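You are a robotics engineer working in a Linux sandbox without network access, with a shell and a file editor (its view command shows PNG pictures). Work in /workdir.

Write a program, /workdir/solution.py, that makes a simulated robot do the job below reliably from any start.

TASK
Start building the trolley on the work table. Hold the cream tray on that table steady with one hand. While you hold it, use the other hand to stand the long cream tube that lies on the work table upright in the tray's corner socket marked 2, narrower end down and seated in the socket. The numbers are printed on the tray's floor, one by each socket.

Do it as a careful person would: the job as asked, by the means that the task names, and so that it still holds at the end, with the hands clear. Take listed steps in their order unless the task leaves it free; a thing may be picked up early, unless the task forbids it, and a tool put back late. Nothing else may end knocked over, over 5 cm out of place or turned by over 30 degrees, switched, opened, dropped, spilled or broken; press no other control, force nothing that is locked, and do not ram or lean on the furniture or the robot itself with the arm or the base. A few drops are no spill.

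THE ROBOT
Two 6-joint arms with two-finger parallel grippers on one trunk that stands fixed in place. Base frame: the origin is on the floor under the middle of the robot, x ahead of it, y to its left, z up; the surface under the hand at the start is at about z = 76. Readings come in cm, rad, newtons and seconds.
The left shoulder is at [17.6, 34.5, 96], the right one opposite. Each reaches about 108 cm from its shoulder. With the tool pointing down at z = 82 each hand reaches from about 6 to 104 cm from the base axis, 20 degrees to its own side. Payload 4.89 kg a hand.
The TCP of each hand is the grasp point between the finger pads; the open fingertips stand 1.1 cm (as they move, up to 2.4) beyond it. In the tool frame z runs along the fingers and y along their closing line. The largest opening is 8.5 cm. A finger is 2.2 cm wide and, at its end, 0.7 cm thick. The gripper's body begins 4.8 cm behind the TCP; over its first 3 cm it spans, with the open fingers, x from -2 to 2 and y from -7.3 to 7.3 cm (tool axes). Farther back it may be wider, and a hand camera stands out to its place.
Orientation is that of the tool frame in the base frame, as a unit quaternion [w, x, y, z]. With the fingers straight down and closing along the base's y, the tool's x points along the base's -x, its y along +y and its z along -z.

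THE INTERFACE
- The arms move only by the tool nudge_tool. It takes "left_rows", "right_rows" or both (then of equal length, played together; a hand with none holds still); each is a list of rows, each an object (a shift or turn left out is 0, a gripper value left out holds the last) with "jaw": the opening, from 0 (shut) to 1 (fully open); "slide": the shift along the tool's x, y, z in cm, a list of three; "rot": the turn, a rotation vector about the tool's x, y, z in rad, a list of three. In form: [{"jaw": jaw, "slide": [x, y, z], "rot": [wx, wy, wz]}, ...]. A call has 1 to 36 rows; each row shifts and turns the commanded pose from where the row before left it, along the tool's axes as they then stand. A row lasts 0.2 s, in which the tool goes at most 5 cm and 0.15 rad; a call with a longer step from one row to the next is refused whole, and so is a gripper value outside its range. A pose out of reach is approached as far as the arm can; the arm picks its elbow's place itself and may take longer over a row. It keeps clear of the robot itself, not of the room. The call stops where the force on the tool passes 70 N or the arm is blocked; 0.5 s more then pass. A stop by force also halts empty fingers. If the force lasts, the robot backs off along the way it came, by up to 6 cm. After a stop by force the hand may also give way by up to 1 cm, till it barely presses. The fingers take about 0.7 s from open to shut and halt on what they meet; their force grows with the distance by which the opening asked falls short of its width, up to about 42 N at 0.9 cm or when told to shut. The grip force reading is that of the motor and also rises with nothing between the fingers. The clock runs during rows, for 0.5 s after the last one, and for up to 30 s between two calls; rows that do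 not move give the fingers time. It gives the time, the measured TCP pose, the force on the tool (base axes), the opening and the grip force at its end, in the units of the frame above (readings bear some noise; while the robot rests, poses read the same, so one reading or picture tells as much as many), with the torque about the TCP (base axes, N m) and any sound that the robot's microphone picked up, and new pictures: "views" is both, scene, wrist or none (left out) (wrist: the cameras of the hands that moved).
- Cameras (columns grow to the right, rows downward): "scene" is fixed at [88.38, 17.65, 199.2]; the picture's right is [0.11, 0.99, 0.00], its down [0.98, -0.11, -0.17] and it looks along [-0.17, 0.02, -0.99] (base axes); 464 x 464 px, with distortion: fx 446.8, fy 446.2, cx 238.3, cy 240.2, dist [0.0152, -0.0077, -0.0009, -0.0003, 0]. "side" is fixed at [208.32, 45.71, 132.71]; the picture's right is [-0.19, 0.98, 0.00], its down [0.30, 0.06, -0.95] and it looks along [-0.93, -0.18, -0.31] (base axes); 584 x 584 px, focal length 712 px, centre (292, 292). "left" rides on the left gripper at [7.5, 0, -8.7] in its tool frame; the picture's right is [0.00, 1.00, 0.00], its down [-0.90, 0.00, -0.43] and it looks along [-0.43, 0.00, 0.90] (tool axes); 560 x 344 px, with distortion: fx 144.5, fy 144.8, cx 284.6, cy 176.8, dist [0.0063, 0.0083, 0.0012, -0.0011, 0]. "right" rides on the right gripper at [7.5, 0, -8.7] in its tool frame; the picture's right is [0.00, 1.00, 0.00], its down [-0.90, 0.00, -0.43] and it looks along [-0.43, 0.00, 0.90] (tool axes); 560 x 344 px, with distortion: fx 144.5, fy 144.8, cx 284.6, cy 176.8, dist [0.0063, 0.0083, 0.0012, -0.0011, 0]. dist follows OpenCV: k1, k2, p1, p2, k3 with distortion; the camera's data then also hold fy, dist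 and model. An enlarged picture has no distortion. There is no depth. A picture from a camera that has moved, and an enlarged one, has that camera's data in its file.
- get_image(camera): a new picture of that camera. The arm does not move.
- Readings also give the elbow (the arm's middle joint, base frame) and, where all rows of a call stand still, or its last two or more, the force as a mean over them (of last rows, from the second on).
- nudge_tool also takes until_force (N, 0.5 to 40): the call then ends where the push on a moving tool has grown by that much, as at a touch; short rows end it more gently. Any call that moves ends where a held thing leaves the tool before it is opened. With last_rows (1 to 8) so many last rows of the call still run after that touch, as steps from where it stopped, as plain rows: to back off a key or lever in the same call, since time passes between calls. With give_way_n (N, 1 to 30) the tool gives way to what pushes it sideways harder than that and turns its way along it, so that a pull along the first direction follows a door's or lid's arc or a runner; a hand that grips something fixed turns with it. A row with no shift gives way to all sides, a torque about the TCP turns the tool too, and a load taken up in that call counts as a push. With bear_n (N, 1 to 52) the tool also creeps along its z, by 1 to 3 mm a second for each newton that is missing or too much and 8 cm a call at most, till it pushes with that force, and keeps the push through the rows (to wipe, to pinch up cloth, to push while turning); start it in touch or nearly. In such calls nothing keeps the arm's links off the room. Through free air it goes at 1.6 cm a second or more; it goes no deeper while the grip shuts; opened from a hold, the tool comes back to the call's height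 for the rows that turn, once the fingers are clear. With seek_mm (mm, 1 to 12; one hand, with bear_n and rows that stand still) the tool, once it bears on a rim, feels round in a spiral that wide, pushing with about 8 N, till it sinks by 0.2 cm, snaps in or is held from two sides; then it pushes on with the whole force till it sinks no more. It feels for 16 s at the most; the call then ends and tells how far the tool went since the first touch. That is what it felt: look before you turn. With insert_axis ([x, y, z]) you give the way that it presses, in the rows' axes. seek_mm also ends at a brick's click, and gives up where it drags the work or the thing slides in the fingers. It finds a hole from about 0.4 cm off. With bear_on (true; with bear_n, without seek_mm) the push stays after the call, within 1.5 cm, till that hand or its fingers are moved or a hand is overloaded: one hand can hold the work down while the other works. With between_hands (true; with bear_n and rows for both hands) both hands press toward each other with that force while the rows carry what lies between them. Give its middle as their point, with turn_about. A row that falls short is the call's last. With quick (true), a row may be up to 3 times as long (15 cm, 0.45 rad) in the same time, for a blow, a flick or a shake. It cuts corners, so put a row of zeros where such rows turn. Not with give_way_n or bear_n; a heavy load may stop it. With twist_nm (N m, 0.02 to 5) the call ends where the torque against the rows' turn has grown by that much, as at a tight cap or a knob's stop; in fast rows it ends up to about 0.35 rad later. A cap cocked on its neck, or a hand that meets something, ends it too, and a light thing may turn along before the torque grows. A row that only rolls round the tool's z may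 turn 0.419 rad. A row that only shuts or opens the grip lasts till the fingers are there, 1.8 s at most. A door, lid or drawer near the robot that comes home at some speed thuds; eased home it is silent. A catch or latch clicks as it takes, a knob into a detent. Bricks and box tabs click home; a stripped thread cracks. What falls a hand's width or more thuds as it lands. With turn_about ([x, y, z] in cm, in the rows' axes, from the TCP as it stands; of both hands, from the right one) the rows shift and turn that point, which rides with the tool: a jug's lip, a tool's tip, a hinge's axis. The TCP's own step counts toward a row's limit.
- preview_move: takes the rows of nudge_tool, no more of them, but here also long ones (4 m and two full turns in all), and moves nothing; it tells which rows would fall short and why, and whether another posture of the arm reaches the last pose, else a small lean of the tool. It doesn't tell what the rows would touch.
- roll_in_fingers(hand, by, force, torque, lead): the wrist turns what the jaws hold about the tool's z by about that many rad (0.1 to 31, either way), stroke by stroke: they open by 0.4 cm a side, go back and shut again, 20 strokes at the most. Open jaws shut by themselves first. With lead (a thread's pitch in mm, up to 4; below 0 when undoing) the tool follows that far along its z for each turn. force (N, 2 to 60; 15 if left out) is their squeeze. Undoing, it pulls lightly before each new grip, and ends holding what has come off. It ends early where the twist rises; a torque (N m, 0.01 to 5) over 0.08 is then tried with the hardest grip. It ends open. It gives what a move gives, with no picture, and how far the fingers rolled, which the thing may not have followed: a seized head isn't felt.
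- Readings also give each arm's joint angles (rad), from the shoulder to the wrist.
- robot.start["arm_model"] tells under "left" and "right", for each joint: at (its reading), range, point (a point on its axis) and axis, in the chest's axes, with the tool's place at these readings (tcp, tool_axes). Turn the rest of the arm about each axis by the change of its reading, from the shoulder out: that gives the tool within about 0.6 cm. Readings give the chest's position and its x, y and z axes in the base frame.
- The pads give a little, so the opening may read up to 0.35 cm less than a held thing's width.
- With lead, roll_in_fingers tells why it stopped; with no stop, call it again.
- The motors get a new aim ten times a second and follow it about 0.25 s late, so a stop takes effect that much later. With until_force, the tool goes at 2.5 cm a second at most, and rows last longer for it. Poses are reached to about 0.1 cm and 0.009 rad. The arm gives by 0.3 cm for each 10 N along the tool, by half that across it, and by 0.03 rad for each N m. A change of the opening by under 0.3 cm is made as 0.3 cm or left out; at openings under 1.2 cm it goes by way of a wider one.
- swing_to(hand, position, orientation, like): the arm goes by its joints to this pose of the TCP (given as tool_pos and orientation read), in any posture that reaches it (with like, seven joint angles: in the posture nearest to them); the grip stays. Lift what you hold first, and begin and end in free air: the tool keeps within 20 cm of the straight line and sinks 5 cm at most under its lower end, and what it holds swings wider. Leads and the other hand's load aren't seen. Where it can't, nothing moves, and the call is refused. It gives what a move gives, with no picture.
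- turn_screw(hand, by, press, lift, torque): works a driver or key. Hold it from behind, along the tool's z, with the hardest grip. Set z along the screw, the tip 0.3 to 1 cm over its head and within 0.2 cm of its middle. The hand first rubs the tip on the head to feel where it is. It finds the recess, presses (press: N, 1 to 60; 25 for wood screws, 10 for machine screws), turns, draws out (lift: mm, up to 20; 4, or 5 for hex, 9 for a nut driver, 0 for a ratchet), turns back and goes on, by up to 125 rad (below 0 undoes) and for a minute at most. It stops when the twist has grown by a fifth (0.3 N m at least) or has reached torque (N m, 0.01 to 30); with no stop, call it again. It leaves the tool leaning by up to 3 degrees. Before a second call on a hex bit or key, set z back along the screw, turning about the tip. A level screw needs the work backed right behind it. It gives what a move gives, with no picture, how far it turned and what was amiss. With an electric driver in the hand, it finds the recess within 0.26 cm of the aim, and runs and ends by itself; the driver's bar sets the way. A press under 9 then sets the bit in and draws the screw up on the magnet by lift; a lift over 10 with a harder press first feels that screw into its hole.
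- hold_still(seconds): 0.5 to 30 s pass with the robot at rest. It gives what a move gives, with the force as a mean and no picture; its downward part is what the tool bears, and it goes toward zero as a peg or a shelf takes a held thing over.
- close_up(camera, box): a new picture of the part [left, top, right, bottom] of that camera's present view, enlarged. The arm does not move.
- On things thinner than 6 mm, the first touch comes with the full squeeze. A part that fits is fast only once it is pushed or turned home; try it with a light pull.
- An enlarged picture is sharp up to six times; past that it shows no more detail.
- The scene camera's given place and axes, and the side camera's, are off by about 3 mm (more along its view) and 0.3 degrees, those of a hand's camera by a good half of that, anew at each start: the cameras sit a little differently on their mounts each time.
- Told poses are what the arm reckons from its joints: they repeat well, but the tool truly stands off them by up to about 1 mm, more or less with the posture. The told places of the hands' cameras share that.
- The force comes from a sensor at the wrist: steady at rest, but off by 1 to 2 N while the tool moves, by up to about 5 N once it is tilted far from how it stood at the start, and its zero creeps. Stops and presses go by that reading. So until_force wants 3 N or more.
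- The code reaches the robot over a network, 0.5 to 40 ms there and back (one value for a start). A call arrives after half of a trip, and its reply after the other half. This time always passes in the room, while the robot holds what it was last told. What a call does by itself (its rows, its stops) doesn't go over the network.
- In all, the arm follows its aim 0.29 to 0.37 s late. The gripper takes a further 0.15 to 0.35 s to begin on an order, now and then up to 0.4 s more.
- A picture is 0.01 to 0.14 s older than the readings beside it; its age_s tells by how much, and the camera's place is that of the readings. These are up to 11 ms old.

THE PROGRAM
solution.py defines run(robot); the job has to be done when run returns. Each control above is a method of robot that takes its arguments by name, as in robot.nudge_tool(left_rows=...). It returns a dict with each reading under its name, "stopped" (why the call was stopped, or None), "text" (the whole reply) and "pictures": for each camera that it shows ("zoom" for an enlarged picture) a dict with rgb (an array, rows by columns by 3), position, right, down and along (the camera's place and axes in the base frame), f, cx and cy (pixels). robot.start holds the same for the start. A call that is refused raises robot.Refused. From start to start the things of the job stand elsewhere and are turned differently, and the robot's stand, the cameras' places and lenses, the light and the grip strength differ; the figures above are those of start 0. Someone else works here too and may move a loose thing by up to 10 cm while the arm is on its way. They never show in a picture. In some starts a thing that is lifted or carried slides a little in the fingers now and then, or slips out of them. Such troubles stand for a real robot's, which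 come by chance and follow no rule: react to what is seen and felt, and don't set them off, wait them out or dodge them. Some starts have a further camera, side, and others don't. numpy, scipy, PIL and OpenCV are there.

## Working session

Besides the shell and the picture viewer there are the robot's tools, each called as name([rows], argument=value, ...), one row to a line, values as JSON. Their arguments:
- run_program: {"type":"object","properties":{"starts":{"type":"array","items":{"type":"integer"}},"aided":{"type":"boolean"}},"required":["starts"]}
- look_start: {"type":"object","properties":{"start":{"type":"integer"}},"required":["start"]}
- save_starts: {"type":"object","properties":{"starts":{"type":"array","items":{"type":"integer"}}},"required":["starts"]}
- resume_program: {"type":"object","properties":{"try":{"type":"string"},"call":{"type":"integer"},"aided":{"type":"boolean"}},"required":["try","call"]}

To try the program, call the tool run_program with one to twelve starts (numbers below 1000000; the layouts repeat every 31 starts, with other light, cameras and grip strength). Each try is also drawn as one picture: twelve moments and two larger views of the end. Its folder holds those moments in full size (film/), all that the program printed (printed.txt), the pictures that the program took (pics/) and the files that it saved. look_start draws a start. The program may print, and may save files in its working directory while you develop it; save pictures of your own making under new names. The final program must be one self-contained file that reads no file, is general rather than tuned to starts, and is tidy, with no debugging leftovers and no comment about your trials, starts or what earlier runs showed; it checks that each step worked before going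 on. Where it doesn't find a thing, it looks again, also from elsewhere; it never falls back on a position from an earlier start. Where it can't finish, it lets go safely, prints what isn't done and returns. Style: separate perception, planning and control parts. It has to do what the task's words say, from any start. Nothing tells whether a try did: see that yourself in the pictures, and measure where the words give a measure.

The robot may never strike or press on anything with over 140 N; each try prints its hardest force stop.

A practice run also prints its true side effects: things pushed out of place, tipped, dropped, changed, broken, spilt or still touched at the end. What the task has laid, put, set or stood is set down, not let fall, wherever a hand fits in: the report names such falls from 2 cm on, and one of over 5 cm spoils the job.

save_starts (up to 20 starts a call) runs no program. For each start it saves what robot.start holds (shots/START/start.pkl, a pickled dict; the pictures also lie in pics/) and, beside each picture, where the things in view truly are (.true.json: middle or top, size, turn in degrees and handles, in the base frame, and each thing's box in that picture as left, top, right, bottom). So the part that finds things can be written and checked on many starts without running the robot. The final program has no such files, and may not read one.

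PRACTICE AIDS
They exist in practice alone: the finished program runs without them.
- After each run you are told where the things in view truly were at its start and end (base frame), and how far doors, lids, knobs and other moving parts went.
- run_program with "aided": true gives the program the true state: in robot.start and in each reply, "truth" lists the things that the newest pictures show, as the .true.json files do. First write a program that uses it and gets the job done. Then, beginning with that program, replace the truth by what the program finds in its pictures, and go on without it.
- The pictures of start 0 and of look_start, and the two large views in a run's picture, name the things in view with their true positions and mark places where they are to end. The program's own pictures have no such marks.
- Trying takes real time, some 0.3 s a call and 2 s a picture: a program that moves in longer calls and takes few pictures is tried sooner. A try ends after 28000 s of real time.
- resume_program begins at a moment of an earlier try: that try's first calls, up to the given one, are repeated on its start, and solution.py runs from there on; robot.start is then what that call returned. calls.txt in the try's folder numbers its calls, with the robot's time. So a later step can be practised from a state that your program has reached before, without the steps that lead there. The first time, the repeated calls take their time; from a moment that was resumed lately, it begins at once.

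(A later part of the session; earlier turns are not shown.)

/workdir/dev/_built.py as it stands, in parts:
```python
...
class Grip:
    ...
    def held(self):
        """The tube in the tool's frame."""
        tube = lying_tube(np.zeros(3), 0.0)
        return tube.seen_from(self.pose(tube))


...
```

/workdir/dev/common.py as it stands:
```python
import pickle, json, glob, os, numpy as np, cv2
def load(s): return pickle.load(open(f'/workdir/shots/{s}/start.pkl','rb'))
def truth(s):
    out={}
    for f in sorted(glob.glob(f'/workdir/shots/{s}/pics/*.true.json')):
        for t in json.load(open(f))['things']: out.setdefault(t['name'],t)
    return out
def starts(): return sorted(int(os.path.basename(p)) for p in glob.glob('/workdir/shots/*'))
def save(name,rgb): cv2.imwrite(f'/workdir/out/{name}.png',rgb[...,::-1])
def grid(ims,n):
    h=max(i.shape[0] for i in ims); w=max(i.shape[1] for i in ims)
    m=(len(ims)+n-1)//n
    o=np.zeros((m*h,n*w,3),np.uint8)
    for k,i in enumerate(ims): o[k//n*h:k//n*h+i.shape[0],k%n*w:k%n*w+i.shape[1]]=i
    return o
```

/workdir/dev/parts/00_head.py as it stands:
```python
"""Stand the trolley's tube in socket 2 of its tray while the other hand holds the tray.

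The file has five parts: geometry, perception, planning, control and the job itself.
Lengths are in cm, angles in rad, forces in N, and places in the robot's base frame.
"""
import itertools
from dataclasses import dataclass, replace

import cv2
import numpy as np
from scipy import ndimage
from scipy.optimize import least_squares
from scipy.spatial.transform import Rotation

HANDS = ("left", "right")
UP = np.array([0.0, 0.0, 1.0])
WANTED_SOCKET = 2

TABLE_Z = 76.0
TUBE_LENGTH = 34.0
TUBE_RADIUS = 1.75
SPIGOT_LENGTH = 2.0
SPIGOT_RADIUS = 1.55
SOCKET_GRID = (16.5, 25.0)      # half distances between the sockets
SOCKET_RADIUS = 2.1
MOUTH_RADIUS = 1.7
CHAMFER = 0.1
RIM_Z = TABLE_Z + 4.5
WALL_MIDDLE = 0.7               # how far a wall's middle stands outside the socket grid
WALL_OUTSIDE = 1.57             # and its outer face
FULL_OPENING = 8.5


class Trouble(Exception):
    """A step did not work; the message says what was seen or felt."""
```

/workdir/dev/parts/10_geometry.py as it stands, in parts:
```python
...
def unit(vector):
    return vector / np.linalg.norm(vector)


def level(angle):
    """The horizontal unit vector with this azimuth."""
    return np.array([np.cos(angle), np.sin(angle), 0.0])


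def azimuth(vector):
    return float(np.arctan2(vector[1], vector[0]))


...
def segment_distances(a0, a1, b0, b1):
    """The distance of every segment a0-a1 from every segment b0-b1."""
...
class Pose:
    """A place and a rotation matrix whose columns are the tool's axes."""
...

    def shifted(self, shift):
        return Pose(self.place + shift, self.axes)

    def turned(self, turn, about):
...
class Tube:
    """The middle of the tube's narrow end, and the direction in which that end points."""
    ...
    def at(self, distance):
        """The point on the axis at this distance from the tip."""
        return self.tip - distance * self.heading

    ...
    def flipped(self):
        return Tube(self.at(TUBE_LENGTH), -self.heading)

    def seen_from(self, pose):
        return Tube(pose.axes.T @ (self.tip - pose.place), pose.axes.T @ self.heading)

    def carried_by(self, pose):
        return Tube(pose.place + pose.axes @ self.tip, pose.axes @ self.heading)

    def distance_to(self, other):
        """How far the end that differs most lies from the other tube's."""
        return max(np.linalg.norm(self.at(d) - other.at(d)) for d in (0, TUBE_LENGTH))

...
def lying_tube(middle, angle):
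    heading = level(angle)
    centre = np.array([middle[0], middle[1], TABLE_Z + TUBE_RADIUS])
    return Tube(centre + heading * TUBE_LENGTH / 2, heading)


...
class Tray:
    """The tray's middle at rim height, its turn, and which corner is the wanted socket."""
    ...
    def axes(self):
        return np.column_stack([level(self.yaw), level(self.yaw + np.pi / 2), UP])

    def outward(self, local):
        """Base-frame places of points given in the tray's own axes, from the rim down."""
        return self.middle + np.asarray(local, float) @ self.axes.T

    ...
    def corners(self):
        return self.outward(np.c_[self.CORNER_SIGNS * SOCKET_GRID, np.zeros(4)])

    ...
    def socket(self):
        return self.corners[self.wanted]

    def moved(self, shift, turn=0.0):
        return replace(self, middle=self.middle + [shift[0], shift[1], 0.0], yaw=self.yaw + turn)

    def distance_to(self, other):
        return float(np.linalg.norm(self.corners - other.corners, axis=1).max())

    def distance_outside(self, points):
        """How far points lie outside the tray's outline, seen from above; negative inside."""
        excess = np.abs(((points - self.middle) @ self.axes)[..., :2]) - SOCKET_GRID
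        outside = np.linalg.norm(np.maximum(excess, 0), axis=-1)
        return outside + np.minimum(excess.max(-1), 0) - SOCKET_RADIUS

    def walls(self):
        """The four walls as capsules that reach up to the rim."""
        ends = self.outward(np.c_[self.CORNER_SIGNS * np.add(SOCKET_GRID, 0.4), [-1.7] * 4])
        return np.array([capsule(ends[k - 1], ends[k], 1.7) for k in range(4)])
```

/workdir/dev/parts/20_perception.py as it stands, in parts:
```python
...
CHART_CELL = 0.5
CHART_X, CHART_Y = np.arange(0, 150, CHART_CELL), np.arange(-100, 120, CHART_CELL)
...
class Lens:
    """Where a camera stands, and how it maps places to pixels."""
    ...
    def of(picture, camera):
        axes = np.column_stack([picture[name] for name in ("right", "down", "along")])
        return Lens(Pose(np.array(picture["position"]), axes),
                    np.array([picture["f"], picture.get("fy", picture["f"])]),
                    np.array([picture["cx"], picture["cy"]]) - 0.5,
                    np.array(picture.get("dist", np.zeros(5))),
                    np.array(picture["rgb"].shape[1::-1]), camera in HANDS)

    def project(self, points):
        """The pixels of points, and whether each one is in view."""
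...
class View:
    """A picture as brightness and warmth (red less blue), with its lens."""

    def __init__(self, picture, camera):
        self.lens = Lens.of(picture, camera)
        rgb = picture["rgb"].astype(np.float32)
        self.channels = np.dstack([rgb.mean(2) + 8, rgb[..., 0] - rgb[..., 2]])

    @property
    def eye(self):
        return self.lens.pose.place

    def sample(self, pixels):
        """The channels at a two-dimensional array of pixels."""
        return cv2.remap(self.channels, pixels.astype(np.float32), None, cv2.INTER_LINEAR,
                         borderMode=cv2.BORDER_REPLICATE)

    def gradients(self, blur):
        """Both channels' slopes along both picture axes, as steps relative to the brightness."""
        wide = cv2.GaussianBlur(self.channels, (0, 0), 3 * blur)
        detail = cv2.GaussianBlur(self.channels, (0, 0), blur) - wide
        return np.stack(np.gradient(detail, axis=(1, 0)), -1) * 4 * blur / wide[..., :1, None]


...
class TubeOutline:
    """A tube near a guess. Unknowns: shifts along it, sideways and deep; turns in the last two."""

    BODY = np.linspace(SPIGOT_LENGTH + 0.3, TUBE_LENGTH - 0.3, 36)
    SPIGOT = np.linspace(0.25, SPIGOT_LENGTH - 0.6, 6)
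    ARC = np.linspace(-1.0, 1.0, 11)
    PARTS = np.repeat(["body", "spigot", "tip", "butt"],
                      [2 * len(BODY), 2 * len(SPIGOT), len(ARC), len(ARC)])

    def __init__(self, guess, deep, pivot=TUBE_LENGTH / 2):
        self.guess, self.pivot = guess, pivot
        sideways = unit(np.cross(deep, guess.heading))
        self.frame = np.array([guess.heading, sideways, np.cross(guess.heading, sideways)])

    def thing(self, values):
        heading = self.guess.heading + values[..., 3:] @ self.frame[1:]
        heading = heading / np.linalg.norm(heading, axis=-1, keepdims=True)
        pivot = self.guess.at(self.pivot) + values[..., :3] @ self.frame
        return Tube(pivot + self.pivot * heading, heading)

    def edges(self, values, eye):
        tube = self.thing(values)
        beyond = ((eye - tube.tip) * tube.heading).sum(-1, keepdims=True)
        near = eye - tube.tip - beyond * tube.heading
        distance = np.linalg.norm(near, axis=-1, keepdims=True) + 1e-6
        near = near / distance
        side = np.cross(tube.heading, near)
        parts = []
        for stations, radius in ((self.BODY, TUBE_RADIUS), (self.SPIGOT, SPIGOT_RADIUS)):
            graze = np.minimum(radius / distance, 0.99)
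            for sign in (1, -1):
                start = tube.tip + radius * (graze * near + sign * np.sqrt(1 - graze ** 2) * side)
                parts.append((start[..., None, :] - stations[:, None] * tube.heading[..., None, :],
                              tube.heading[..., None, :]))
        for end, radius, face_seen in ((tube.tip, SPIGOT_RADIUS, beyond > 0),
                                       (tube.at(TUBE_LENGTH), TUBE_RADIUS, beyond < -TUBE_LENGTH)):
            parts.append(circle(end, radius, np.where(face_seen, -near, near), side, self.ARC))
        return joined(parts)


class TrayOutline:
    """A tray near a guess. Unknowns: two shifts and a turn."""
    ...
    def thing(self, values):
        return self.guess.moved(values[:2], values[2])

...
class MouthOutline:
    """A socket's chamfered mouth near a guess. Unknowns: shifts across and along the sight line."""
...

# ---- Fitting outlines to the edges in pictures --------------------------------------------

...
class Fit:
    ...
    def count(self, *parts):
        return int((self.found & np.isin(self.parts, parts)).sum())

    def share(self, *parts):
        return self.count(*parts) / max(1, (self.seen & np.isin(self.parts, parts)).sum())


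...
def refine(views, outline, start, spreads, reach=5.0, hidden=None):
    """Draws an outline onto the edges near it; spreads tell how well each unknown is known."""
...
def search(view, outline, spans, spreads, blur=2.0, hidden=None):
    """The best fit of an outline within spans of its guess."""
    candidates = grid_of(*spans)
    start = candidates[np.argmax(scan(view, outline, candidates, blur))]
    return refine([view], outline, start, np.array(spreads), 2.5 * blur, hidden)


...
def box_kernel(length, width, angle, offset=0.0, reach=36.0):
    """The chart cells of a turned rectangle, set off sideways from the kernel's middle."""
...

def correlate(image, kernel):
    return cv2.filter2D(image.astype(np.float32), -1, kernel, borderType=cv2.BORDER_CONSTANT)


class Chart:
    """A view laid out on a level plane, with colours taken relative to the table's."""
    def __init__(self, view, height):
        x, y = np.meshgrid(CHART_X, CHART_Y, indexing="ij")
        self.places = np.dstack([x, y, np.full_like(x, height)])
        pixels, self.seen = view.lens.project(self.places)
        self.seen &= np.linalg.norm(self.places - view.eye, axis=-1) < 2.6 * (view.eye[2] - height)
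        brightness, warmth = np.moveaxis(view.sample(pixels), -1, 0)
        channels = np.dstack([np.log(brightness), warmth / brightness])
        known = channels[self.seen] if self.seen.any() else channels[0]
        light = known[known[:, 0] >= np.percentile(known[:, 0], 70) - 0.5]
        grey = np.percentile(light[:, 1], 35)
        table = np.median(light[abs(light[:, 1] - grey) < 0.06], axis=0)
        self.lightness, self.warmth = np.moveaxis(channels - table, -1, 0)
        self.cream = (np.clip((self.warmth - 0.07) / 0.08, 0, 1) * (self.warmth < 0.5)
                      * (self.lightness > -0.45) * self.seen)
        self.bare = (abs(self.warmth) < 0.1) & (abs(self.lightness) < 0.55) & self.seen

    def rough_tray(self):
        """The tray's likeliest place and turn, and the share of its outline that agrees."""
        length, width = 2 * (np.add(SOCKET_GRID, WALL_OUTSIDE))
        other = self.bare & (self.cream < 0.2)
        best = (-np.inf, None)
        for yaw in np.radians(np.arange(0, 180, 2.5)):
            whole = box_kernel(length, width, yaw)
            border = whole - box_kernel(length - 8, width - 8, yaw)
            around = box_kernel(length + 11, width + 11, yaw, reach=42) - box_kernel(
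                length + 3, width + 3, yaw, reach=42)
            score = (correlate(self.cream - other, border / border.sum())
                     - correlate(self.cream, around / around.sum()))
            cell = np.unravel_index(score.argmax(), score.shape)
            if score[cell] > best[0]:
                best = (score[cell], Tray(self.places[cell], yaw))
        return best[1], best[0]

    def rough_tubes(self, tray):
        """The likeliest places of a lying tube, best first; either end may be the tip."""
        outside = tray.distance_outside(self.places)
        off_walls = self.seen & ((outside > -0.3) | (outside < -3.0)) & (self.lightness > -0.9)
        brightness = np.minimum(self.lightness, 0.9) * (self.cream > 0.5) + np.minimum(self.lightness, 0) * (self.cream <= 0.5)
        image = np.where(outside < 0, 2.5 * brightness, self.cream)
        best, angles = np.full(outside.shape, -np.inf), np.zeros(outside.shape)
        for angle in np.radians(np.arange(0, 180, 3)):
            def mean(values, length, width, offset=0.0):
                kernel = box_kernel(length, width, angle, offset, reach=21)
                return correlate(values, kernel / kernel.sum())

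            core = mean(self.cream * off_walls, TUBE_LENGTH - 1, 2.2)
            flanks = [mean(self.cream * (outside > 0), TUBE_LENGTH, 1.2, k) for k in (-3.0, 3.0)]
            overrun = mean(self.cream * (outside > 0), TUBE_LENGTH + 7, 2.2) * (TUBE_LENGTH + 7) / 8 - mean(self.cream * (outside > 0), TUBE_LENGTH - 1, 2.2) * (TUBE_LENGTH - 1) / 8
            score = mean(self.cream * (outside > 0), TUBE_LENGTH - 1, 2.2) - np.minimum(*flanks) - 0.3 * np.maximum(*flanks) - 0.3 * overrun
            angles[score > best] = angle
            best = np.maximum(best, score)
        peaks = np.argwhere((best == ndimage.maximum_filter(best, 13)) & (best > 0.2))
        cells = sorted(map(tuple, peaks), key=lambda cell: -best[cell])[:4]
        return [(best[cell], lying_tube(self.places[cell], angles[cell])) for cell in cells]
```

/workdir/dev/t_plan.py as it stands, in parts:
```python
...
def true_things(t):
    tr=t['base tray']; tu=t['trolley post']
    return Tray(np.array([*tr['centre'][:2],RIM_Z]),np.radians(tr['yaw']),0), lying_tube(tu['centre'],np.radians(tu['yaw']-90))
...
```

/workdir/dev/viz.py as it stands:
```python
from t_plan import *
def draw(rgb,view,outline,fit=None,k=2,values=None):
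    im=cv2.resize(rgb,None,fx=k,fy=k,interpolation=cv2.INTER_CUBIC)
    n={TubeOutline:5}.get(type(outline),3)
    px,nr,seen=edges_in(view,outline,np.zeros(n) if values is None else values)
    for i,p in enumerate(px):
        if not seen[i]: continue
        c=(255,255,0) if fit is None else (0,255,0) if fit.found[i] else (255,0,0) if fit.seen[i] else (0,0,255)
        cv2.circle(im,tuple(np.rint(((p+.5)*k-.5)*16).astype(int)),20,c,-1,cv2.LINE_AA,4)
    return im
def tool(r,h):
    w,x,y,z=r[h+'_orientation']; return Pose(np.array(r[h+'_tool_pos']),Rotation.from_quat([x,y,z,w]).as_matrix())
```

View /workdir/out/a.png

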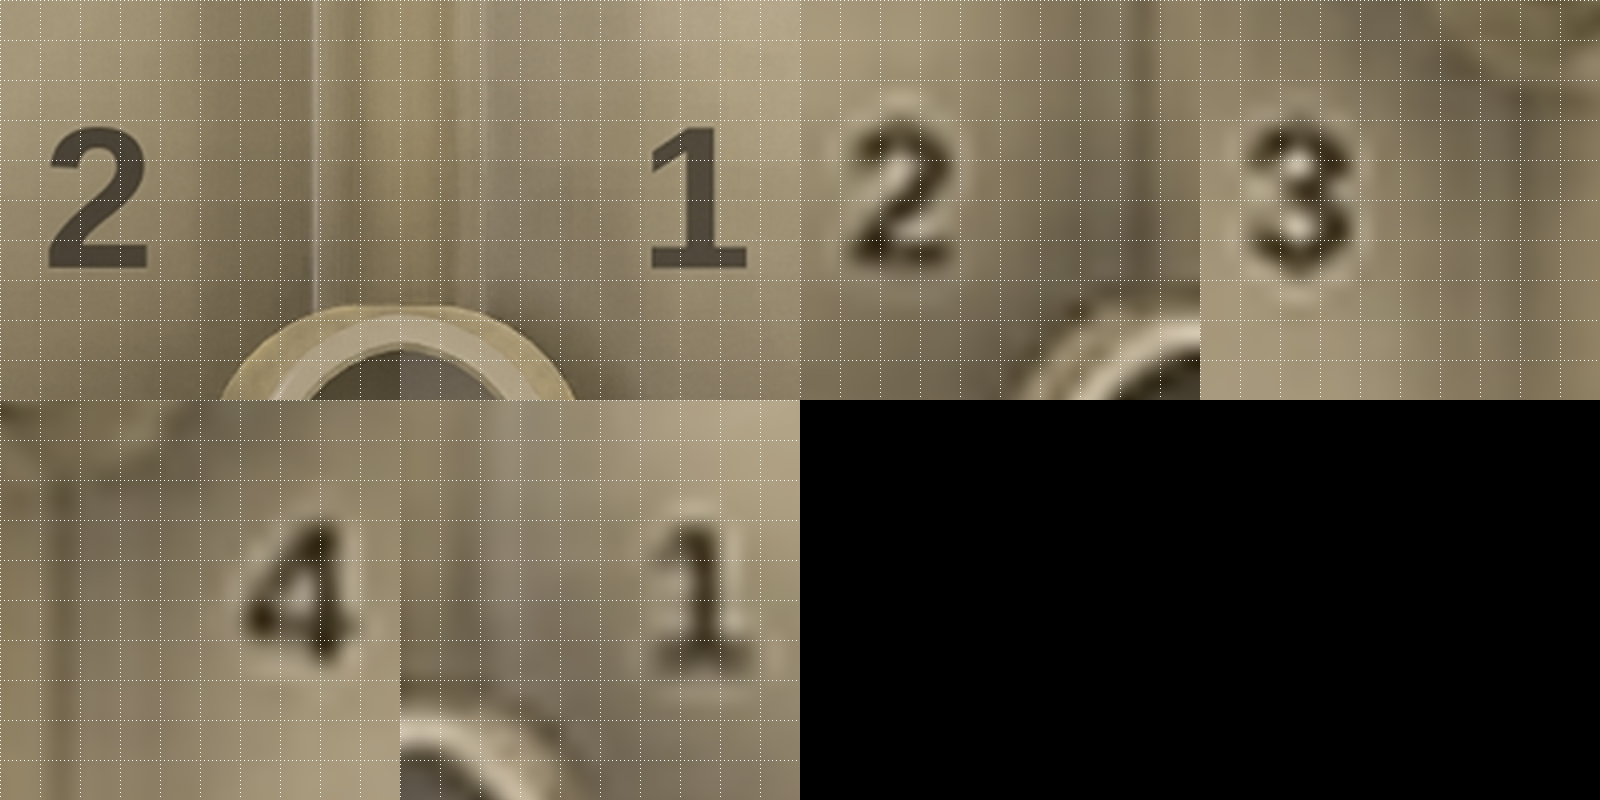

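```bash
cd /workdir/dev; python - <<'E'
from common import *
print({tuple(sorted(load(s)['pictures'])) for s in range(40)}, {load(s)['pictures']['left']['rgb'].shape for s in range(40)},{load(s)['pictures']['scene']['rgb'].shape for s in range(40)},{load(s)['pictures']['left']['f'] for s in range(40)})
p='parts/00_head.py'; s=open(p).read()
s=s.replace("TUBE_RADIUS = 1.75","TUBE_RADIUS = 1.765").replace("SPIGOT_RADIUS = 1.55","SPIGOT_RADIUS = 1.565").replace("MOUTH_RADIUS = 1.7\nCHAMFER = 0.1\n","MOUTH_RADIUS = 1.72\nCHAMFER = 0.12\n").replace("RIM_Z = TABLE_Z + 4.5\n","FLOOR_Z = TABLE_Z + 0.3         # the tray's floor\nRIM_Z = TABLE_Z + 4.5\n")
open(p,'w').write(s)

p='parts/10_geometry.py'; s=open(p).read()
s=s.replace('''        return outside + np.minimum(excess.max(-1), 0) - SOCKET_RADIUS
''','''        return outside + np.minimum(excess.max(-1), 0) - WALL_OUTSIDE

    def resting(self, tube):
        """The tube as it rests on the table, in the tray or across its walls."""
        heading = level(azimuth(tube.heading))
        stations = np.linspace(-TUBE_LENGTH / 2, TUBE_LENGTH / 2, 69)
        outside = self.distance_outside(tube.middle + stations[:, None] * heading)
        support = np.select([outside > 0, outside > -WALL_OUTSIDE], [TABLE_Z, RIM_Z - 0.2], FLOOR_Z)
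        slopes = np.linspace(-0.3, 0.3, 121)
        heights = (support - slopes[:, None] * stations).max(1) + TUBE_RADIUS
        best = np.argmin(heights + 0.01 * abs(slopes))
        heading = unit(heading + slopes[best] * UP)
        return Tube(np.r_[tube.middle[:2], heights[best]] + heading * TUBE_LENGTH / 2, heading)
''')
s=s.replace('''    @property
    def middle(self):
        return self.at(TUBE_LENGTH / 2)
''','''    @property
    def middle(self):
        return self.at(TUBE_LENGTH / 2)

    def points(self, first=0.0, last=TUBE_LENGTH):
        """Points along the axis between two distances from the tip."""
        return self.at(np.linspace(first, last, 18)[:, None])
''')
open(p,'w').write(s)

p='parts/20_perception.py'; s=open(p).read()
s=s.replace('''    BODY = np.linspace(SPIGOT_LENGTH + 0.3, TUBE_LENGTH - 0.3, 36)
    SPIGOT = np.linspace(0.25, SPIGOT_LENGTH - 0.6, 6)
    ARC = np.linspace(-1.0, 1.0, 11)
    PARTS = np.repeat(["body", "spigot", "tip", "butt"],
                      [2 * len(BODY), 2 * len(SPIGOT), len(ARC), len(ARC)])
''','''    BODY = np.linspace(SPIGOT_LENGTH + 0.3, TUBE_LENGTH - SPIGOT_LENGTH, 44)
    SPIGOT = np.linspace(0.25, SPIGOT_LENGTH - 0.6, 6)
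    SIDES = ((BODY, TUBE_RADIUS), (SPIGOT, SPIGOT_RADIUS), (TUBE_LENGTH - SPIGOT, TUBE_RADIUS))
    ARC = np.linspace(-1.0, 1.0, 11)
    PARTS = np.repeat(["body", "spigot", "collar", "tip", "butt"],
                      [2 * len(stations) for stations, _ in SIDES] + 2 * [len(ARC)])
''').replace("for stations, radius in ((self.BODY, TUBE_RADIUS), (self.SPIGOT, SPIGOT_RADIUS)):","for stations, radius in self.SIDES:")
a=s.index('    def rough_tubes(self, tray):')
s=s[:a]+'''    def rough_tubes(self, tray):
        """The likeliest places of a lying tube, best first; either end may be the tip."""
        on_rim = self.eye + (self.places - self.eye) * (
            (RIM_Z - self.eye[2]) / (self.places[0, 0, 2] - self.eye[2]))
        off_walls = abs(tray.distance_outside(on_rim) + WALL_OUTSIDE / 2) > 1.2
        tone = np.minimum(self.lightness, 0.9) + 1.5 * self.warmth
        best, angles = np.full(tone.shape, -np.inf), np.zeros(tone.shape)
        for angle in np.radians(np.arange(0, 180, 3)):
            core = mean_over(tone, box_kernel(3, 2.0, angle, reach=4))
            flanks = [mean_over(tone, box_kernel(3, 0.8, angle, k, reach=4)) for k in (-2.5, 2.5)]
            ridge = np.clip((core - np.maximum(*flanks)) / 0.12, -0.3, 1) * self.cream * off_walls
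            score = (mean_over(ridge, box_kernel(TUBE_LENGTH, 1, angle, reach=22))
                     - 0.5 * mean_over(ridge, box_kernel(TUBE_LENGTH + 8, 1, angle, reach=22)))
            angles[score > best] = angle
            best = np.maximum(best, score)
        peaks = np.argwhere((best == ndimage.maximum_filter(best, 13)) & (best > 0.12))
        cells = sorted(map(tuple, peaks), key=lambda cell: -best[cell])[:5]
        return [lying_tube(self.places[cell], angles[cell]) for cell in cells]

    def room(self, tube):
        """For each cell, how far the table around it is bare, the tube not counting."""
        places = self.places.reshape(-1, 3)
        near = segment_distances(places, places, tube.tip[None], tube.at(TUBE_LENGTH)[None])
        free = self.bare | (near.reshape(self.bare.shape) < TUBE_RADIUS + 2.0)
        blocked = ndimage.binary_opening(~free, np.ones((2, 2)))
        return Room(ndimage.distance_transform_edt(~blocked) * CHART_CELL)


@dataclass(frozen=True, eq=False)
class Room:
    """How much bare table there is around each place."""
    distances: np.ndarray

    def around(self, points):
        cells = np.rint((points[..., :2] - (CHART_X[0], CHART_Y[0])) / CHART_CELL).astype(int)
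        cells = np.clip(cells, 0, np.array(self.distances.shape) - 1)
        return self.distances[cells[..., 0], cells[..., 1]]


# ---- The numbers by the sockets -----------------------------------------------------------

DIGIT_INSET = 3.35      # from the socket, along both walls
DIGIT_SCALE = 16        # pixels per cm
DIGIT_STROKES = {
    1: [(-.55, .5), (0, .78), (0, -.75), (-.55, -.75), (.55, -.75)],
    2: [(-.42, .42), (-.3, .68), (0, .76), (.33, .66), (.43, .4), (.3, .1), (-.3, -.42),
        (-.48, -.73), (.55, -.73)],
    3: [(-.42, .45), (-.27, .7), (0, .76), (.33, .66), (.42, .4), (.27, .12), (-.1, .03),
        (.3, -.08), (.46, -.38), (.33, -.68), (0, -.76), (-.3, -.7), (-.46, -.42)],
    4: [(.3, -.8), (.3, .78), (.2, .78), (-.55, -.38), (.62, -.38)]}


def digit_template(digit):
    canvas = np.zeros((8 * 36, 8 * 28), np.uint8)
    line = np.array(DIGIT_STROKES[digit]) * [1, -1] * 8 * DIGIT_SCALE + [8 * 14, 8 * 18]
    cv2.polylines(canvas, [line.astype(np.int32)], False, 255, round(0.3 * 8 * DIGIT_SCALE))
    small = cv2.resize(canvas, (28, 36), interpolation=cv2.INTER_AREA).astype(np.float32)
    return cv2.GaussianBlur(small, (0, 0), 1.0)


def digit_scores(view, tray, corner):
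    """How well each digit, upright and upside down, matches the floor by one socket."""
    steps = np.arange(-1.8, 1.8, 1 / DIGIT_SCALE)
    x, y = np.meshgrid(steps, -steps)
    middle = Tray.CORNER_SIGNS[corner] * np.subtract(SOCKET_GRID, DIGIT_INSET)
    pixels, seen = view.lens.project(
        tray.outward(np.dstack([x + middle[0], y + middle[1], np.full_like(x, FLOOR_Z - RIM_Z)])))
    if seen.mean() < 0.9:
        return np.zeros((2, len(DIGIT_STROKES)))
    patch = np.log(view.sample(pixels)[..., 0])
    ink = cv2.morphologyEx(patch, cv2.MORPH_BLACKHAT, np.ones((13, 13), np.uint8))
    return np.array([[cv2.matchTemplate(turned, digit_template(digit), cv2.TM_CCOEFF_NORMED).max()
                      for digit in DIGIT_STROKES] for turned in (ink, ink[::-1, ::-1].copy())])


def wanted_corner(scores):
    """The corner whose number is the wanted one, from scores by corner, turn and digit; or None."""
    evidence = np.maximum(scores - 0.55, 0)
    totals = np.zeros(4)
    for turn, digits in itertools.product((0, 1), itertools.permutations(DIGIT_STROKES)):
        corner = digits.index(WANTED_SOCKET)
        total = sum(evidence[k, turn, digit - 1] for k, digit in enumerate(digits))
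        totals[corner] = max(totals[corner], total)
    second, first = np.sort(totals)[-2:]
    return int(totals.argmax()) if first - second > 0.15 else None


# ---- Finding and measuring the things -----------------------------------------------------

def shows_tube(fit):
    """Whether a fit has the tube's sides and at least one of its ends."""
    return (fit.count("body") >= 12 and fit.share("body") > 0.7
            and any(fit.count(end) >= 5 and fit.share(end) > 0.55 for end in ("tip", "butt")))


def end_evidence(fit):
    """How well the narrow and the wide end of a fit agree with the picture."""
    return fit.count("spigot", "collar") + 0.3 * fit.count("tip", "butt")


class Eyes:
    """Takes pictures, and finds and measures the things in them."""

    def __init__(self, robot, pose_of):
        self.robot, self.pose_of = robot, pose_of
        self.lenses = {camera: Lens.of(picture, camera)
                       for camera, picture in robot.start["pictures"].items()}
        self.mounts = {hand: pose_of(hand).inverse() @ self.lenses[hand].pose for hand in HANDS}

    def lens(self, camera):
        if camera in HANDS:
            return replace(self.lenses[camera], pose=self.pose_of(camera) @ self.mounts[camera])
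        return self.lenses[camera]

    def look(self, camera):
        return View(self.robot.get_image(camera=camera)["pictures"][camera], camera)

    def close_up(self, camera, points, margin):
        """An enlarged view of those points that the camera sees, or else its whole view."""
        box = self.lens(camera).box(points, margin)
        if box is None:
            return self.look(camera)
        return View(self.robot.close_up(camera=camera, box=box)["pictures"]["zoom"], camera)

    def find_tray(self, view, known):
        """The tray with its wanted corner, or None. A known tray that hasn't moved isn't read anew."""
        rough, agreement = Chart(view, RIM_Z - 1).rough_tray()
        if agreement < 0.35:
            return None
        camera = view.camera
        view = self.close_up(camera, np.vstack([rough.corners, rough.middle]), 4.0)
        fit = search(view, TrayOutline(rough), [(1.2, 0.2), (1.2, 0.2), (0.035, 0.007)], [1, 1, 0.03])
        if fit.count("ring") < 20 or fit.share("ring", "wall") < 0.45:
            return None
        tray = fit.thing
        for same in (tray, tray.moved((0, 0), np.pi)):
            if known and same.distance_to(known) < 3.0:
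                return replace(same, wanted=known.wanted)
        scores = np.array([digit_scores(view, tray, corner) for corner in range(4)])
        for corner in range(4):
            if wanted_corner(scores) is None:
                near = self.close_up(camera, tray.corners[corner, None], 8.0)
                scores[corner] = digit_scores(near, tray, corner)
        wanted = wanted_corner(scores)
        return None if wanted is None else replace(tray, wanted=wanted)

    def find_tube(self, view, tray):
        """The lying tube and the room on the table, or None."""
        chart = Chart(view, TABLE_Z + TUBE_RADIUS)
        for rough in chart.rough_tubes(tray):
            near = self.close_up(view.camera, rough.points(), 4.5)
            fit = search(near, TubeOutline(tray.resting(rough), UP),
                         [(3, 0.15), (1.5, 0.15), (0, 1), (0.05, 0.01), (0, 1)],
                         [1, 1, 0.3, 0.03, 0.01])
            fits = [refine([near], TubeOutline(tray.resting(tube), UP), np.zeros(5),
                           np.array([1, 1, 1, 0.03, 0.03]))
                    for tube in (fit.thing, fit.thing.flipped())]
            other, best = sorted(fits, key=end_evidence)
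            if shows_tube(best) and end_evidence(best) > end_evidence(other) + 3:
                tube = tray.resting(fit.thing if best is fits[0] else fit.thing.flipped())
                return tube, chart.room(tube)
        return None

    def tube_under(self, hand, guess, tray):
        """The lying tube as the hand's camera sees it near a guess, or None."""
        view = self.close_up(hand, guess.points(), 4.0)
        fit = search(view, TubeOutline(guess, UP),
                     [(2, 0.15), (1.8, 0.15), (1, 0.5), (0.03, 0.015), (0, 1)],
                     [1, 1, 0.7, 0.03, 0.03])
        if not shows_tube(fit) or fit.share("spigot", "collar") < 0.6:
            return None
        resting = tray.resting(fit.thing)
        return resting if resting.distance_to(fit.thing) < 1.2 else fit.thing

    def tube_in(self, hand, guess):
        """The held tube in the tool's frame, wherever it has slid from a guess; or None."""
        pose = self.pose_of(hand)
        tube = guess.carried_by(pose)
        outline = TubeOutline(tube, pose.axes[:, 2], (tube.tip - pose.place) @ tube.heading)
        spreads = [2, 0.3, 1, 0.03, 0.2]
        view = self.close_up(hand, tube.points(), 3.0)
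        fit = search(view, outline, [(0.6, 0.1), (0.2, 0.1), (0.6, 0.2), (0, 1), (0.04, 0.02)], spreads)
        if not shows_tube(fit) or fit.share("body", "spigot", "collar", "tip", "butt") < 0.85:
            wide = search(self.look(hand), outline,
                          [(7, 0.2), (0.2, 0.2), (1.6, 0.4), (0, 1), (0.45, 0.045)], spreads, 1.3)
            outline = TubeOutline(wide.thing, pose.axes[:, 2], (wide.thing.tip - pose.place) @ wide.thing.heading)
            view = self.close_up(hand, wide.thing.points(), 3.0)
            fit = search(view, outline, [(0.6, 0.1), (0.2, 0.1), (0.8, 0.2), (0, 1), (0.08, 0.02)], spreads)
        return fit.thing.seen_from(pose) if shows_tube(fit) else None

    def tray_under(self, hand, guess):
        """The tray as the hand's camera sees it near a guess, or None."""
        place = self.pose_of(hand).place
        fit = search(self.look(hand), TrayOutline(guess), [(1.6, 0.1), (1.6, 0.1), (0, 1)],
                     [0.7, 0.7, 0.006], 1.5)
        return fit.thing if fit.count("ring", "wall") >= 6 and fit.share("ring", "wall") > 0.5 else None

    def mouth_and_tip(self, hand, socket, held):
        """The socket's mouth (or None), and whether the held tube's tip is where it should be."""
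        tube = held.carried_by(self.pose_of(hand))
        view = self.close_up(hand, np.array([socket, tube.tip]), 3.0)

        def behind_tube(points, eye):
            sight = np.broadcast_to(eye, points.shape)
            ends = tube.at(TUBE_RADIUS - 0.2)[None], tube.at(TUBE_LENGTH)[None]
            return segment_distances(sight, points, *ends)[:, 0] < TUBE_RADIUS + 0.5

        mouth = search(view, MouthOutline(socket, view.eye), [(1.5, 0.05), (1.5, 0.05), (0.6, 0.3)],
                       [1, 1, 0.5], 1.5, behind_tube)
        tip = refine([view], TubeOutline(tube, UP + level(azimuth(tube.tip - view.eye)), 0.0), np.zeros(5),
                     np.array([0.03, 0.03, 0.003, 0.001, 0.001]), 3.0)
        is_mouth = mouth.count("ring") >= 20 and mouth.share("ring", "bore") > 0.6
        return mouth.thing if is_mouth else None, tip.share("tip") > 0.6
'''
s=s.replace('''        self.lens = Lens.of(picture, camera)
        rgb''','''        self.camera, self.lens = camera, Lens.of(picture, camera)
        rgb''')
s=s.replace('''def correlate(image, kernel):
    return cv2.filter2D(image.astype(np.float32), -1, kernel, borderType=cv2.BORDER_CONSTANT)
''','''def mean_over(image, kernel):
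    return cv2.filter2D(image.astype(np.float32), -1, kernel / kernel.sum(),
                        borderType=cv2.BORDER_CONSTANT)
''').replace('''            score = (correlate(self.cream - other, border / border.sum())
                     - correlate(self.cream, around / around.sum()))
''','''            score = mean_over(self.cream - other, border) - mean_over(self.cream, around)
''').replace("Tray(self.places[cell], yaw))","Tray(np.r_[self.places[cell][:2], RIM_Z], yaw))").replace('''        self.places = np.dstack([x, y, np.full_like(x, height)])
''','''        self.eye, self.places = view.eye, np.dstack([x, y, np.full_like(x, height)])
''')
open(p,'w').write(s)

p='parts/10_geometry.py'; s=open(p).read()
s=s.replace('''    def shifted(self, shift):
        return Pose(self.place + shift, self.axes)
''','''    def __matmul__(self, other):
        return Pose(self.place + self.axes @ other.place, self.axes @ other.axes)

    def inverse(self):
        return Pose(-self.axes.T @ self.place, self.axes.T)

    def shifted(self, shift):
        return Pose(self.place + shift, self.axes)
''')
open(p,'w').write(s)
E
cat > t_rough.py <<'E'
from viz import *
class Fake:
    def __init__(s,d): s.start=d
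    def get_image(s,camera): return s.start
    def close_up(s,camera,box):
        p=dict(s.start['pictures'][camera]); k=2.5
        p['rgb']=cv2.resize(p['rgb'],None,fx=k,fy=k,interpolation=cv2.INTER_CUBIC)
        for n in('f','fy','cx','cy'): p[n]=p.get(n,p['f'])*k
        return {'pictures':{'zoom':p}}
for s in range(40):
    d=load(s); tray,tube=true_things(truth(s)); t0=time.time()
    E=Eyes(Fake(d),lambda h:tool(d,h)); v=E.look('scene'); T=E.find_tray(v,None)
    if T is None: print(s,'no tray'); continue
    sc=np.array([digit_scores(E.close_up('scene',T.corners,1),T,c) for c in range(4)]); t=sc.max(2).sum(0).argmax()
    r=E.find_tube(v,T)
    print(s,(T.socket-tray.socket).round(2),sc[:,t].argmax(1)+1,sc[:,t].max(1).round(2),np.sort(sc[:,t],1)[:,-2].round(2),r and ((r[0].tip-tube.tip).round(2),r[1].around(tube.points()).min().round(1)),f'{time.time()-t0:.1f}')
E
python t_rough.py
```

```text
{('left', 'right', 'scene', 'side')} {(344, 560, 3)} {(464, 464, 3)} {144.5}
0 [ 0.04 -0.19  0.  ] [4 1 2 3] [0.93 0.87 0.92 0.94] [0.54 0.64 0.75 0.73] (array([-0.03, -0.26,  0.  ]), np.float64(10.6)) 2.9
1 [0.3  0.36 0.  ] [2 3 4 1] [0.92 0.91 0.87 0.9 ] [0.74 0.73 0.58 0.61] (array([0.3 , 0.31, 0.  ]), np.float64(9.8)) 2.8
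2 [-0.01 -0.53  0.  ] [2 3 4 1] [0.87 0.8  0.8  0.87] [0.65 0.72 0.62 0.66] (array([ 0.25, -0.49,  0.  ]), np.float64(10.9)) 2.9
3 [-0.19 -0.05  0.  ] [2 3 4 1] [0.81 0.86 0.83 0.86] [0.68 0.76 0.55 0.65] (array([-0.04,  0.01,  0.  ]), np.float64(10.1)) 2.8
4 [ 0.9  -0.07  0.  ] [2 3 4 1] [0.9  0.87 0.89 0.87] [0.75 0.77 0.61 0.64] (array([0.79, 0.26, 0.  ]), np.float64(10.0)) 2.8
5 [ 0.62 -0.24  0.  ] [4 1 2 4] [0.85 0.9  0.87 0.41] [0.52 0.69 0.7  0.28] (array([ 0.52, -0.4 ,  0.  ]), np.float64(9.4)) 2.9
6 [ 0.25 -0.03  0.  ] [2 3 4 1] [0.94 0.86 0.89 0.85] [0.73 0.79 0.61 0.66] (array([ 0.33, -0.45,  0.  ]), np.float64(10.9)) 2.8
7 [-0.07 -0.12  0.  ] [4 1 2 3] [0.91 0.91 0.9  0.86] [0.6  0.68 0.72 0.74] (array([-0.2 , -0.85,  0.  ]), np.float64(10.8)) 2.8
8 [-1.36 -0.01  0.  ] [2 3 4 1] [0.9  0.79 0.85 0.9 ] [0.73 0.7  0.57 0.66] (array([-1.28, -0.31,  0.  ]), np.float64(11.0)) 2.7
9 [-0.35  0.55  0.  ] [4 1 2 3] [0.89 0.88 0.86 0.88] [0.6  0.67 0.73 0.75] (array([-0.36,  0.39,  0.  ]), np.float64(10.1)) 2.6
10 [-0.   -0.07  0.  ] [2 1 4 1] [0.94 0.26 0.93 0.92] [0.78 0.2  0.6  0.7 ] (array([-0.35,  0.17,  0.  ]), np.float64(3.8)) 2.7
11 [0.38 0.82 0.  ] [4 1 2 3] [0.85 0.82 0.85 0.85] [0.62 0.65 0.68 0.79] (array([-0.03,  0.55,  0.  ]), np.float64(10.0)) 2.9
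12 [-0.16 -0.22  0.  ] [4 1 2 3] [0.93 0.48 0.89 0.93] [0.55 0.46 0.7  0.75] (array([-0.01, -0.4 ,  0.  ]), np.float64(10.4)) 2.8
13 [ 0.82 -0.05  0.  ] [4 1 2 3] [0.92 0.92 0.9  0.91] [0.6  0.7  0.76 0.76] (array([ 0.79, -0.14,  0.  ]), np.float64(9.4)) 2.7
14 [-0.66  0.12  0.  ] [2 1 4 1] [0.82 0.76 0.79 0.79] [0.74 0.75 0.64 0.67] (array([-0.52, -0.53,  0.  ]), np.float64(4.5)) 3.1
15 [0.88 0.06 0.  ] [2 3 4 1] [0.87 0.87 0.79 0.9 ] [0.73 0.68 0.55 0.69] None 4.5
16 [0.59 0.37 0.  ] [2 3 3 1] [0.85 0.91 0.39 0.91] [0.65 0.74 0.35 0.64] (array([0.34, 0.16, 0.  ]), np.float64(4.6)) 3.0
17 [-0.55 -0.16  0.  ] [2 3 4 1] [0.91 0.87 0.86 0.89] [0.73 0.75 0.6  0.65] (array([-0.6 ,  0.09,  0.  ]), np.float64(10.3)) 2.7
18 [-0.38  0.1   0.  ] [2 3 4 1] [0.86 0.77 0.89 0.85] [0.72 0.74 0.63 0.65] (array([-0.41, -0.03,  0.  ]), np.float64(10.6)) 2.8
19 [-0.28 -0.04  0.  ] [2 3 4 1] [0.95 0.86 0.86 0.93] [0.79 0.74 0.63 0.7 ] (array([-0.21, -0.2 ,  0.  ]), np.float64(10.1)) 2.8
20 [0.46 0.86 0.  ] [4 1 2 3] [0.88 0.88 0.88 0.85] [0.57 0.63 0.76 0.78] (array([0.18, 0.25, 0.  ]), np.float64(10.6)) 2.8
21 [-0.74 -0.58  0.  ] [2 1 4 1] [0.93 0.64 0.86 0.91] [0.77 0.57 0.63 0.69] (array([-1.06, -0.12,  0.  ]), np.float64(4.6)) 2.7
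22 [0.89 0.68 0.  ] [2 3 4 1] [0.89 0.84 0.87 0.92] [0.71 0.71 0.58 0.66] (array([0.21, 0.91, 0.  ]), np.float64(9.5)) 2.7
23 [ 0.03 -0.78  0.  ] [2 3 4 1] [0.95 0.93 0.9  0.88] [0.75 0.75 0.61 0.64] (array([ 0.12, -0.57,  0.  ]), np.float64(10.1)) 2.7
24 [-0.13  0.26  0.  ] [2 3 1 1] [0.91 0.93 0.35 0.91] [0.76 0.76 0.28 0.67] (array([-0.36,  0.12,  0.  ]), np.float64(10.3)) 2.7
25 [0.13 0.29 0.  ] [2 3 4 1] [0.85 0.84 0.92 0.89] [0.65 0.8  0.58 0.7 ] None 3.4
26 [-0.65 -0.39  0.  ] [4 1 2 3] [0.91 0.9  0.84 0.9 ] [0.6  0.69 0.69 0.78] (array([-0.62, -0.4 ,  0.  ]), np.float64(10.1)) 2.8
27 [-0.2   0.53  0.  ] [4 1 2 3] [0.92 0.87 0.82 0.84] [0.57 0.64 0.68 0.75] (array([-0.57,  0.41,  0.  ]), np.float64(10.3)) 2.6
28 [-0.34  0.25  0.  ] [4 1 2 3] [0.92 0.91 0.92 0.92] [0.59 0.71 0.74 0.77] (array([0.  , 0.25, 0.  ]), np.float64(10.4)) 2.8
29 [-0.19 -0.23  0.  ] [2 3 4 1] [0.86 0.88 0.91 0.83] [0.71 0.78 0.62 0.64] (array([-0.4 , -0.05,  0.  ]), np.float64(3.4)) 2.7
30 [-0.45 -0.31  0.  ] [2 1 4 1] [0.8  0.74 0.83 0.82] [0.67 0.69 0.58 0.64] (array([-0.42, -0.29,  0.  ]), np.float64(10.8)) 2.7
31 [0.37 0.66 0.  ] [4 1 2 1] [0.92 0.94 0.95 0.  ] [0.61 0.7  0.78 0.  ] (array([0.3 , 0.84, 0.  ]), np.float64(8.7)) 2.7
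32 [-0.05 -0.47  0.  ] [2 3 4 1] [0.87 0.8  0.82 0.86] [0.71 0.75 0.57 0.66] (array([-0.  , -0.66,  0.  ]), np.float64(11.2)) 2.7
33 [-0.19 -0.07  0.  ] [2 3 4 1] [0.82 0.8  0.86 0.85] [0.68 0.71 0.65 0.67] (array([-0.51, -0.18,  0.  ]), np.float64(10.8)) 2.8
34 [0.1  0.31 0.  ] [2 3 4 1] [0.8  0.79 0.86 0.85] [0.68 0.79 0.54 0.64] (array([0.27, 0.37, 0.  ]), np.float64(10.0)) 2.7
35 [0.59 0.16 0.  ] [2 3 4 1] [0.89 0.86 0.87 0.9 ] [0.73 0.78 0.56 0.66] (array([0.34, 0.58, 0.  ]), np.float64(9.8)) 2.7
36 [0.91 0.35 0.  ] [4 1 2 3] [0.88 0.89 0.9  0.88] [0.49 0.67 0.71 0.81] (array([0.73, 0.18, 0.  ]), np.float64(9.8)) 2.8
37 [0.33 0.63 0.  ] [2 3 4 1] [0.91 0.83 0.85 0.87] [0.73 0.79 0.59 0.67] (array([0.36, 0.24, 0.  ]), np.float64(10.0)) 2.9
38 [0.21 0.07 0.  ] [4 1 2 3] [0.89 0.85 0.89 0.89] [0.59 0.64 0.72 0.74] (array([-0.03, -0.01,  0.  ]), np.float64(8.6)) 3.4
39 [0.37 0.38 0.  ] [2 1 4 1] [0.84 0.73 0.81 0.87] [0.71 0.69 0.54 0.63] (array([0.31, 0.08, 0.  ]), np.float64(10.4)) 3.2
```

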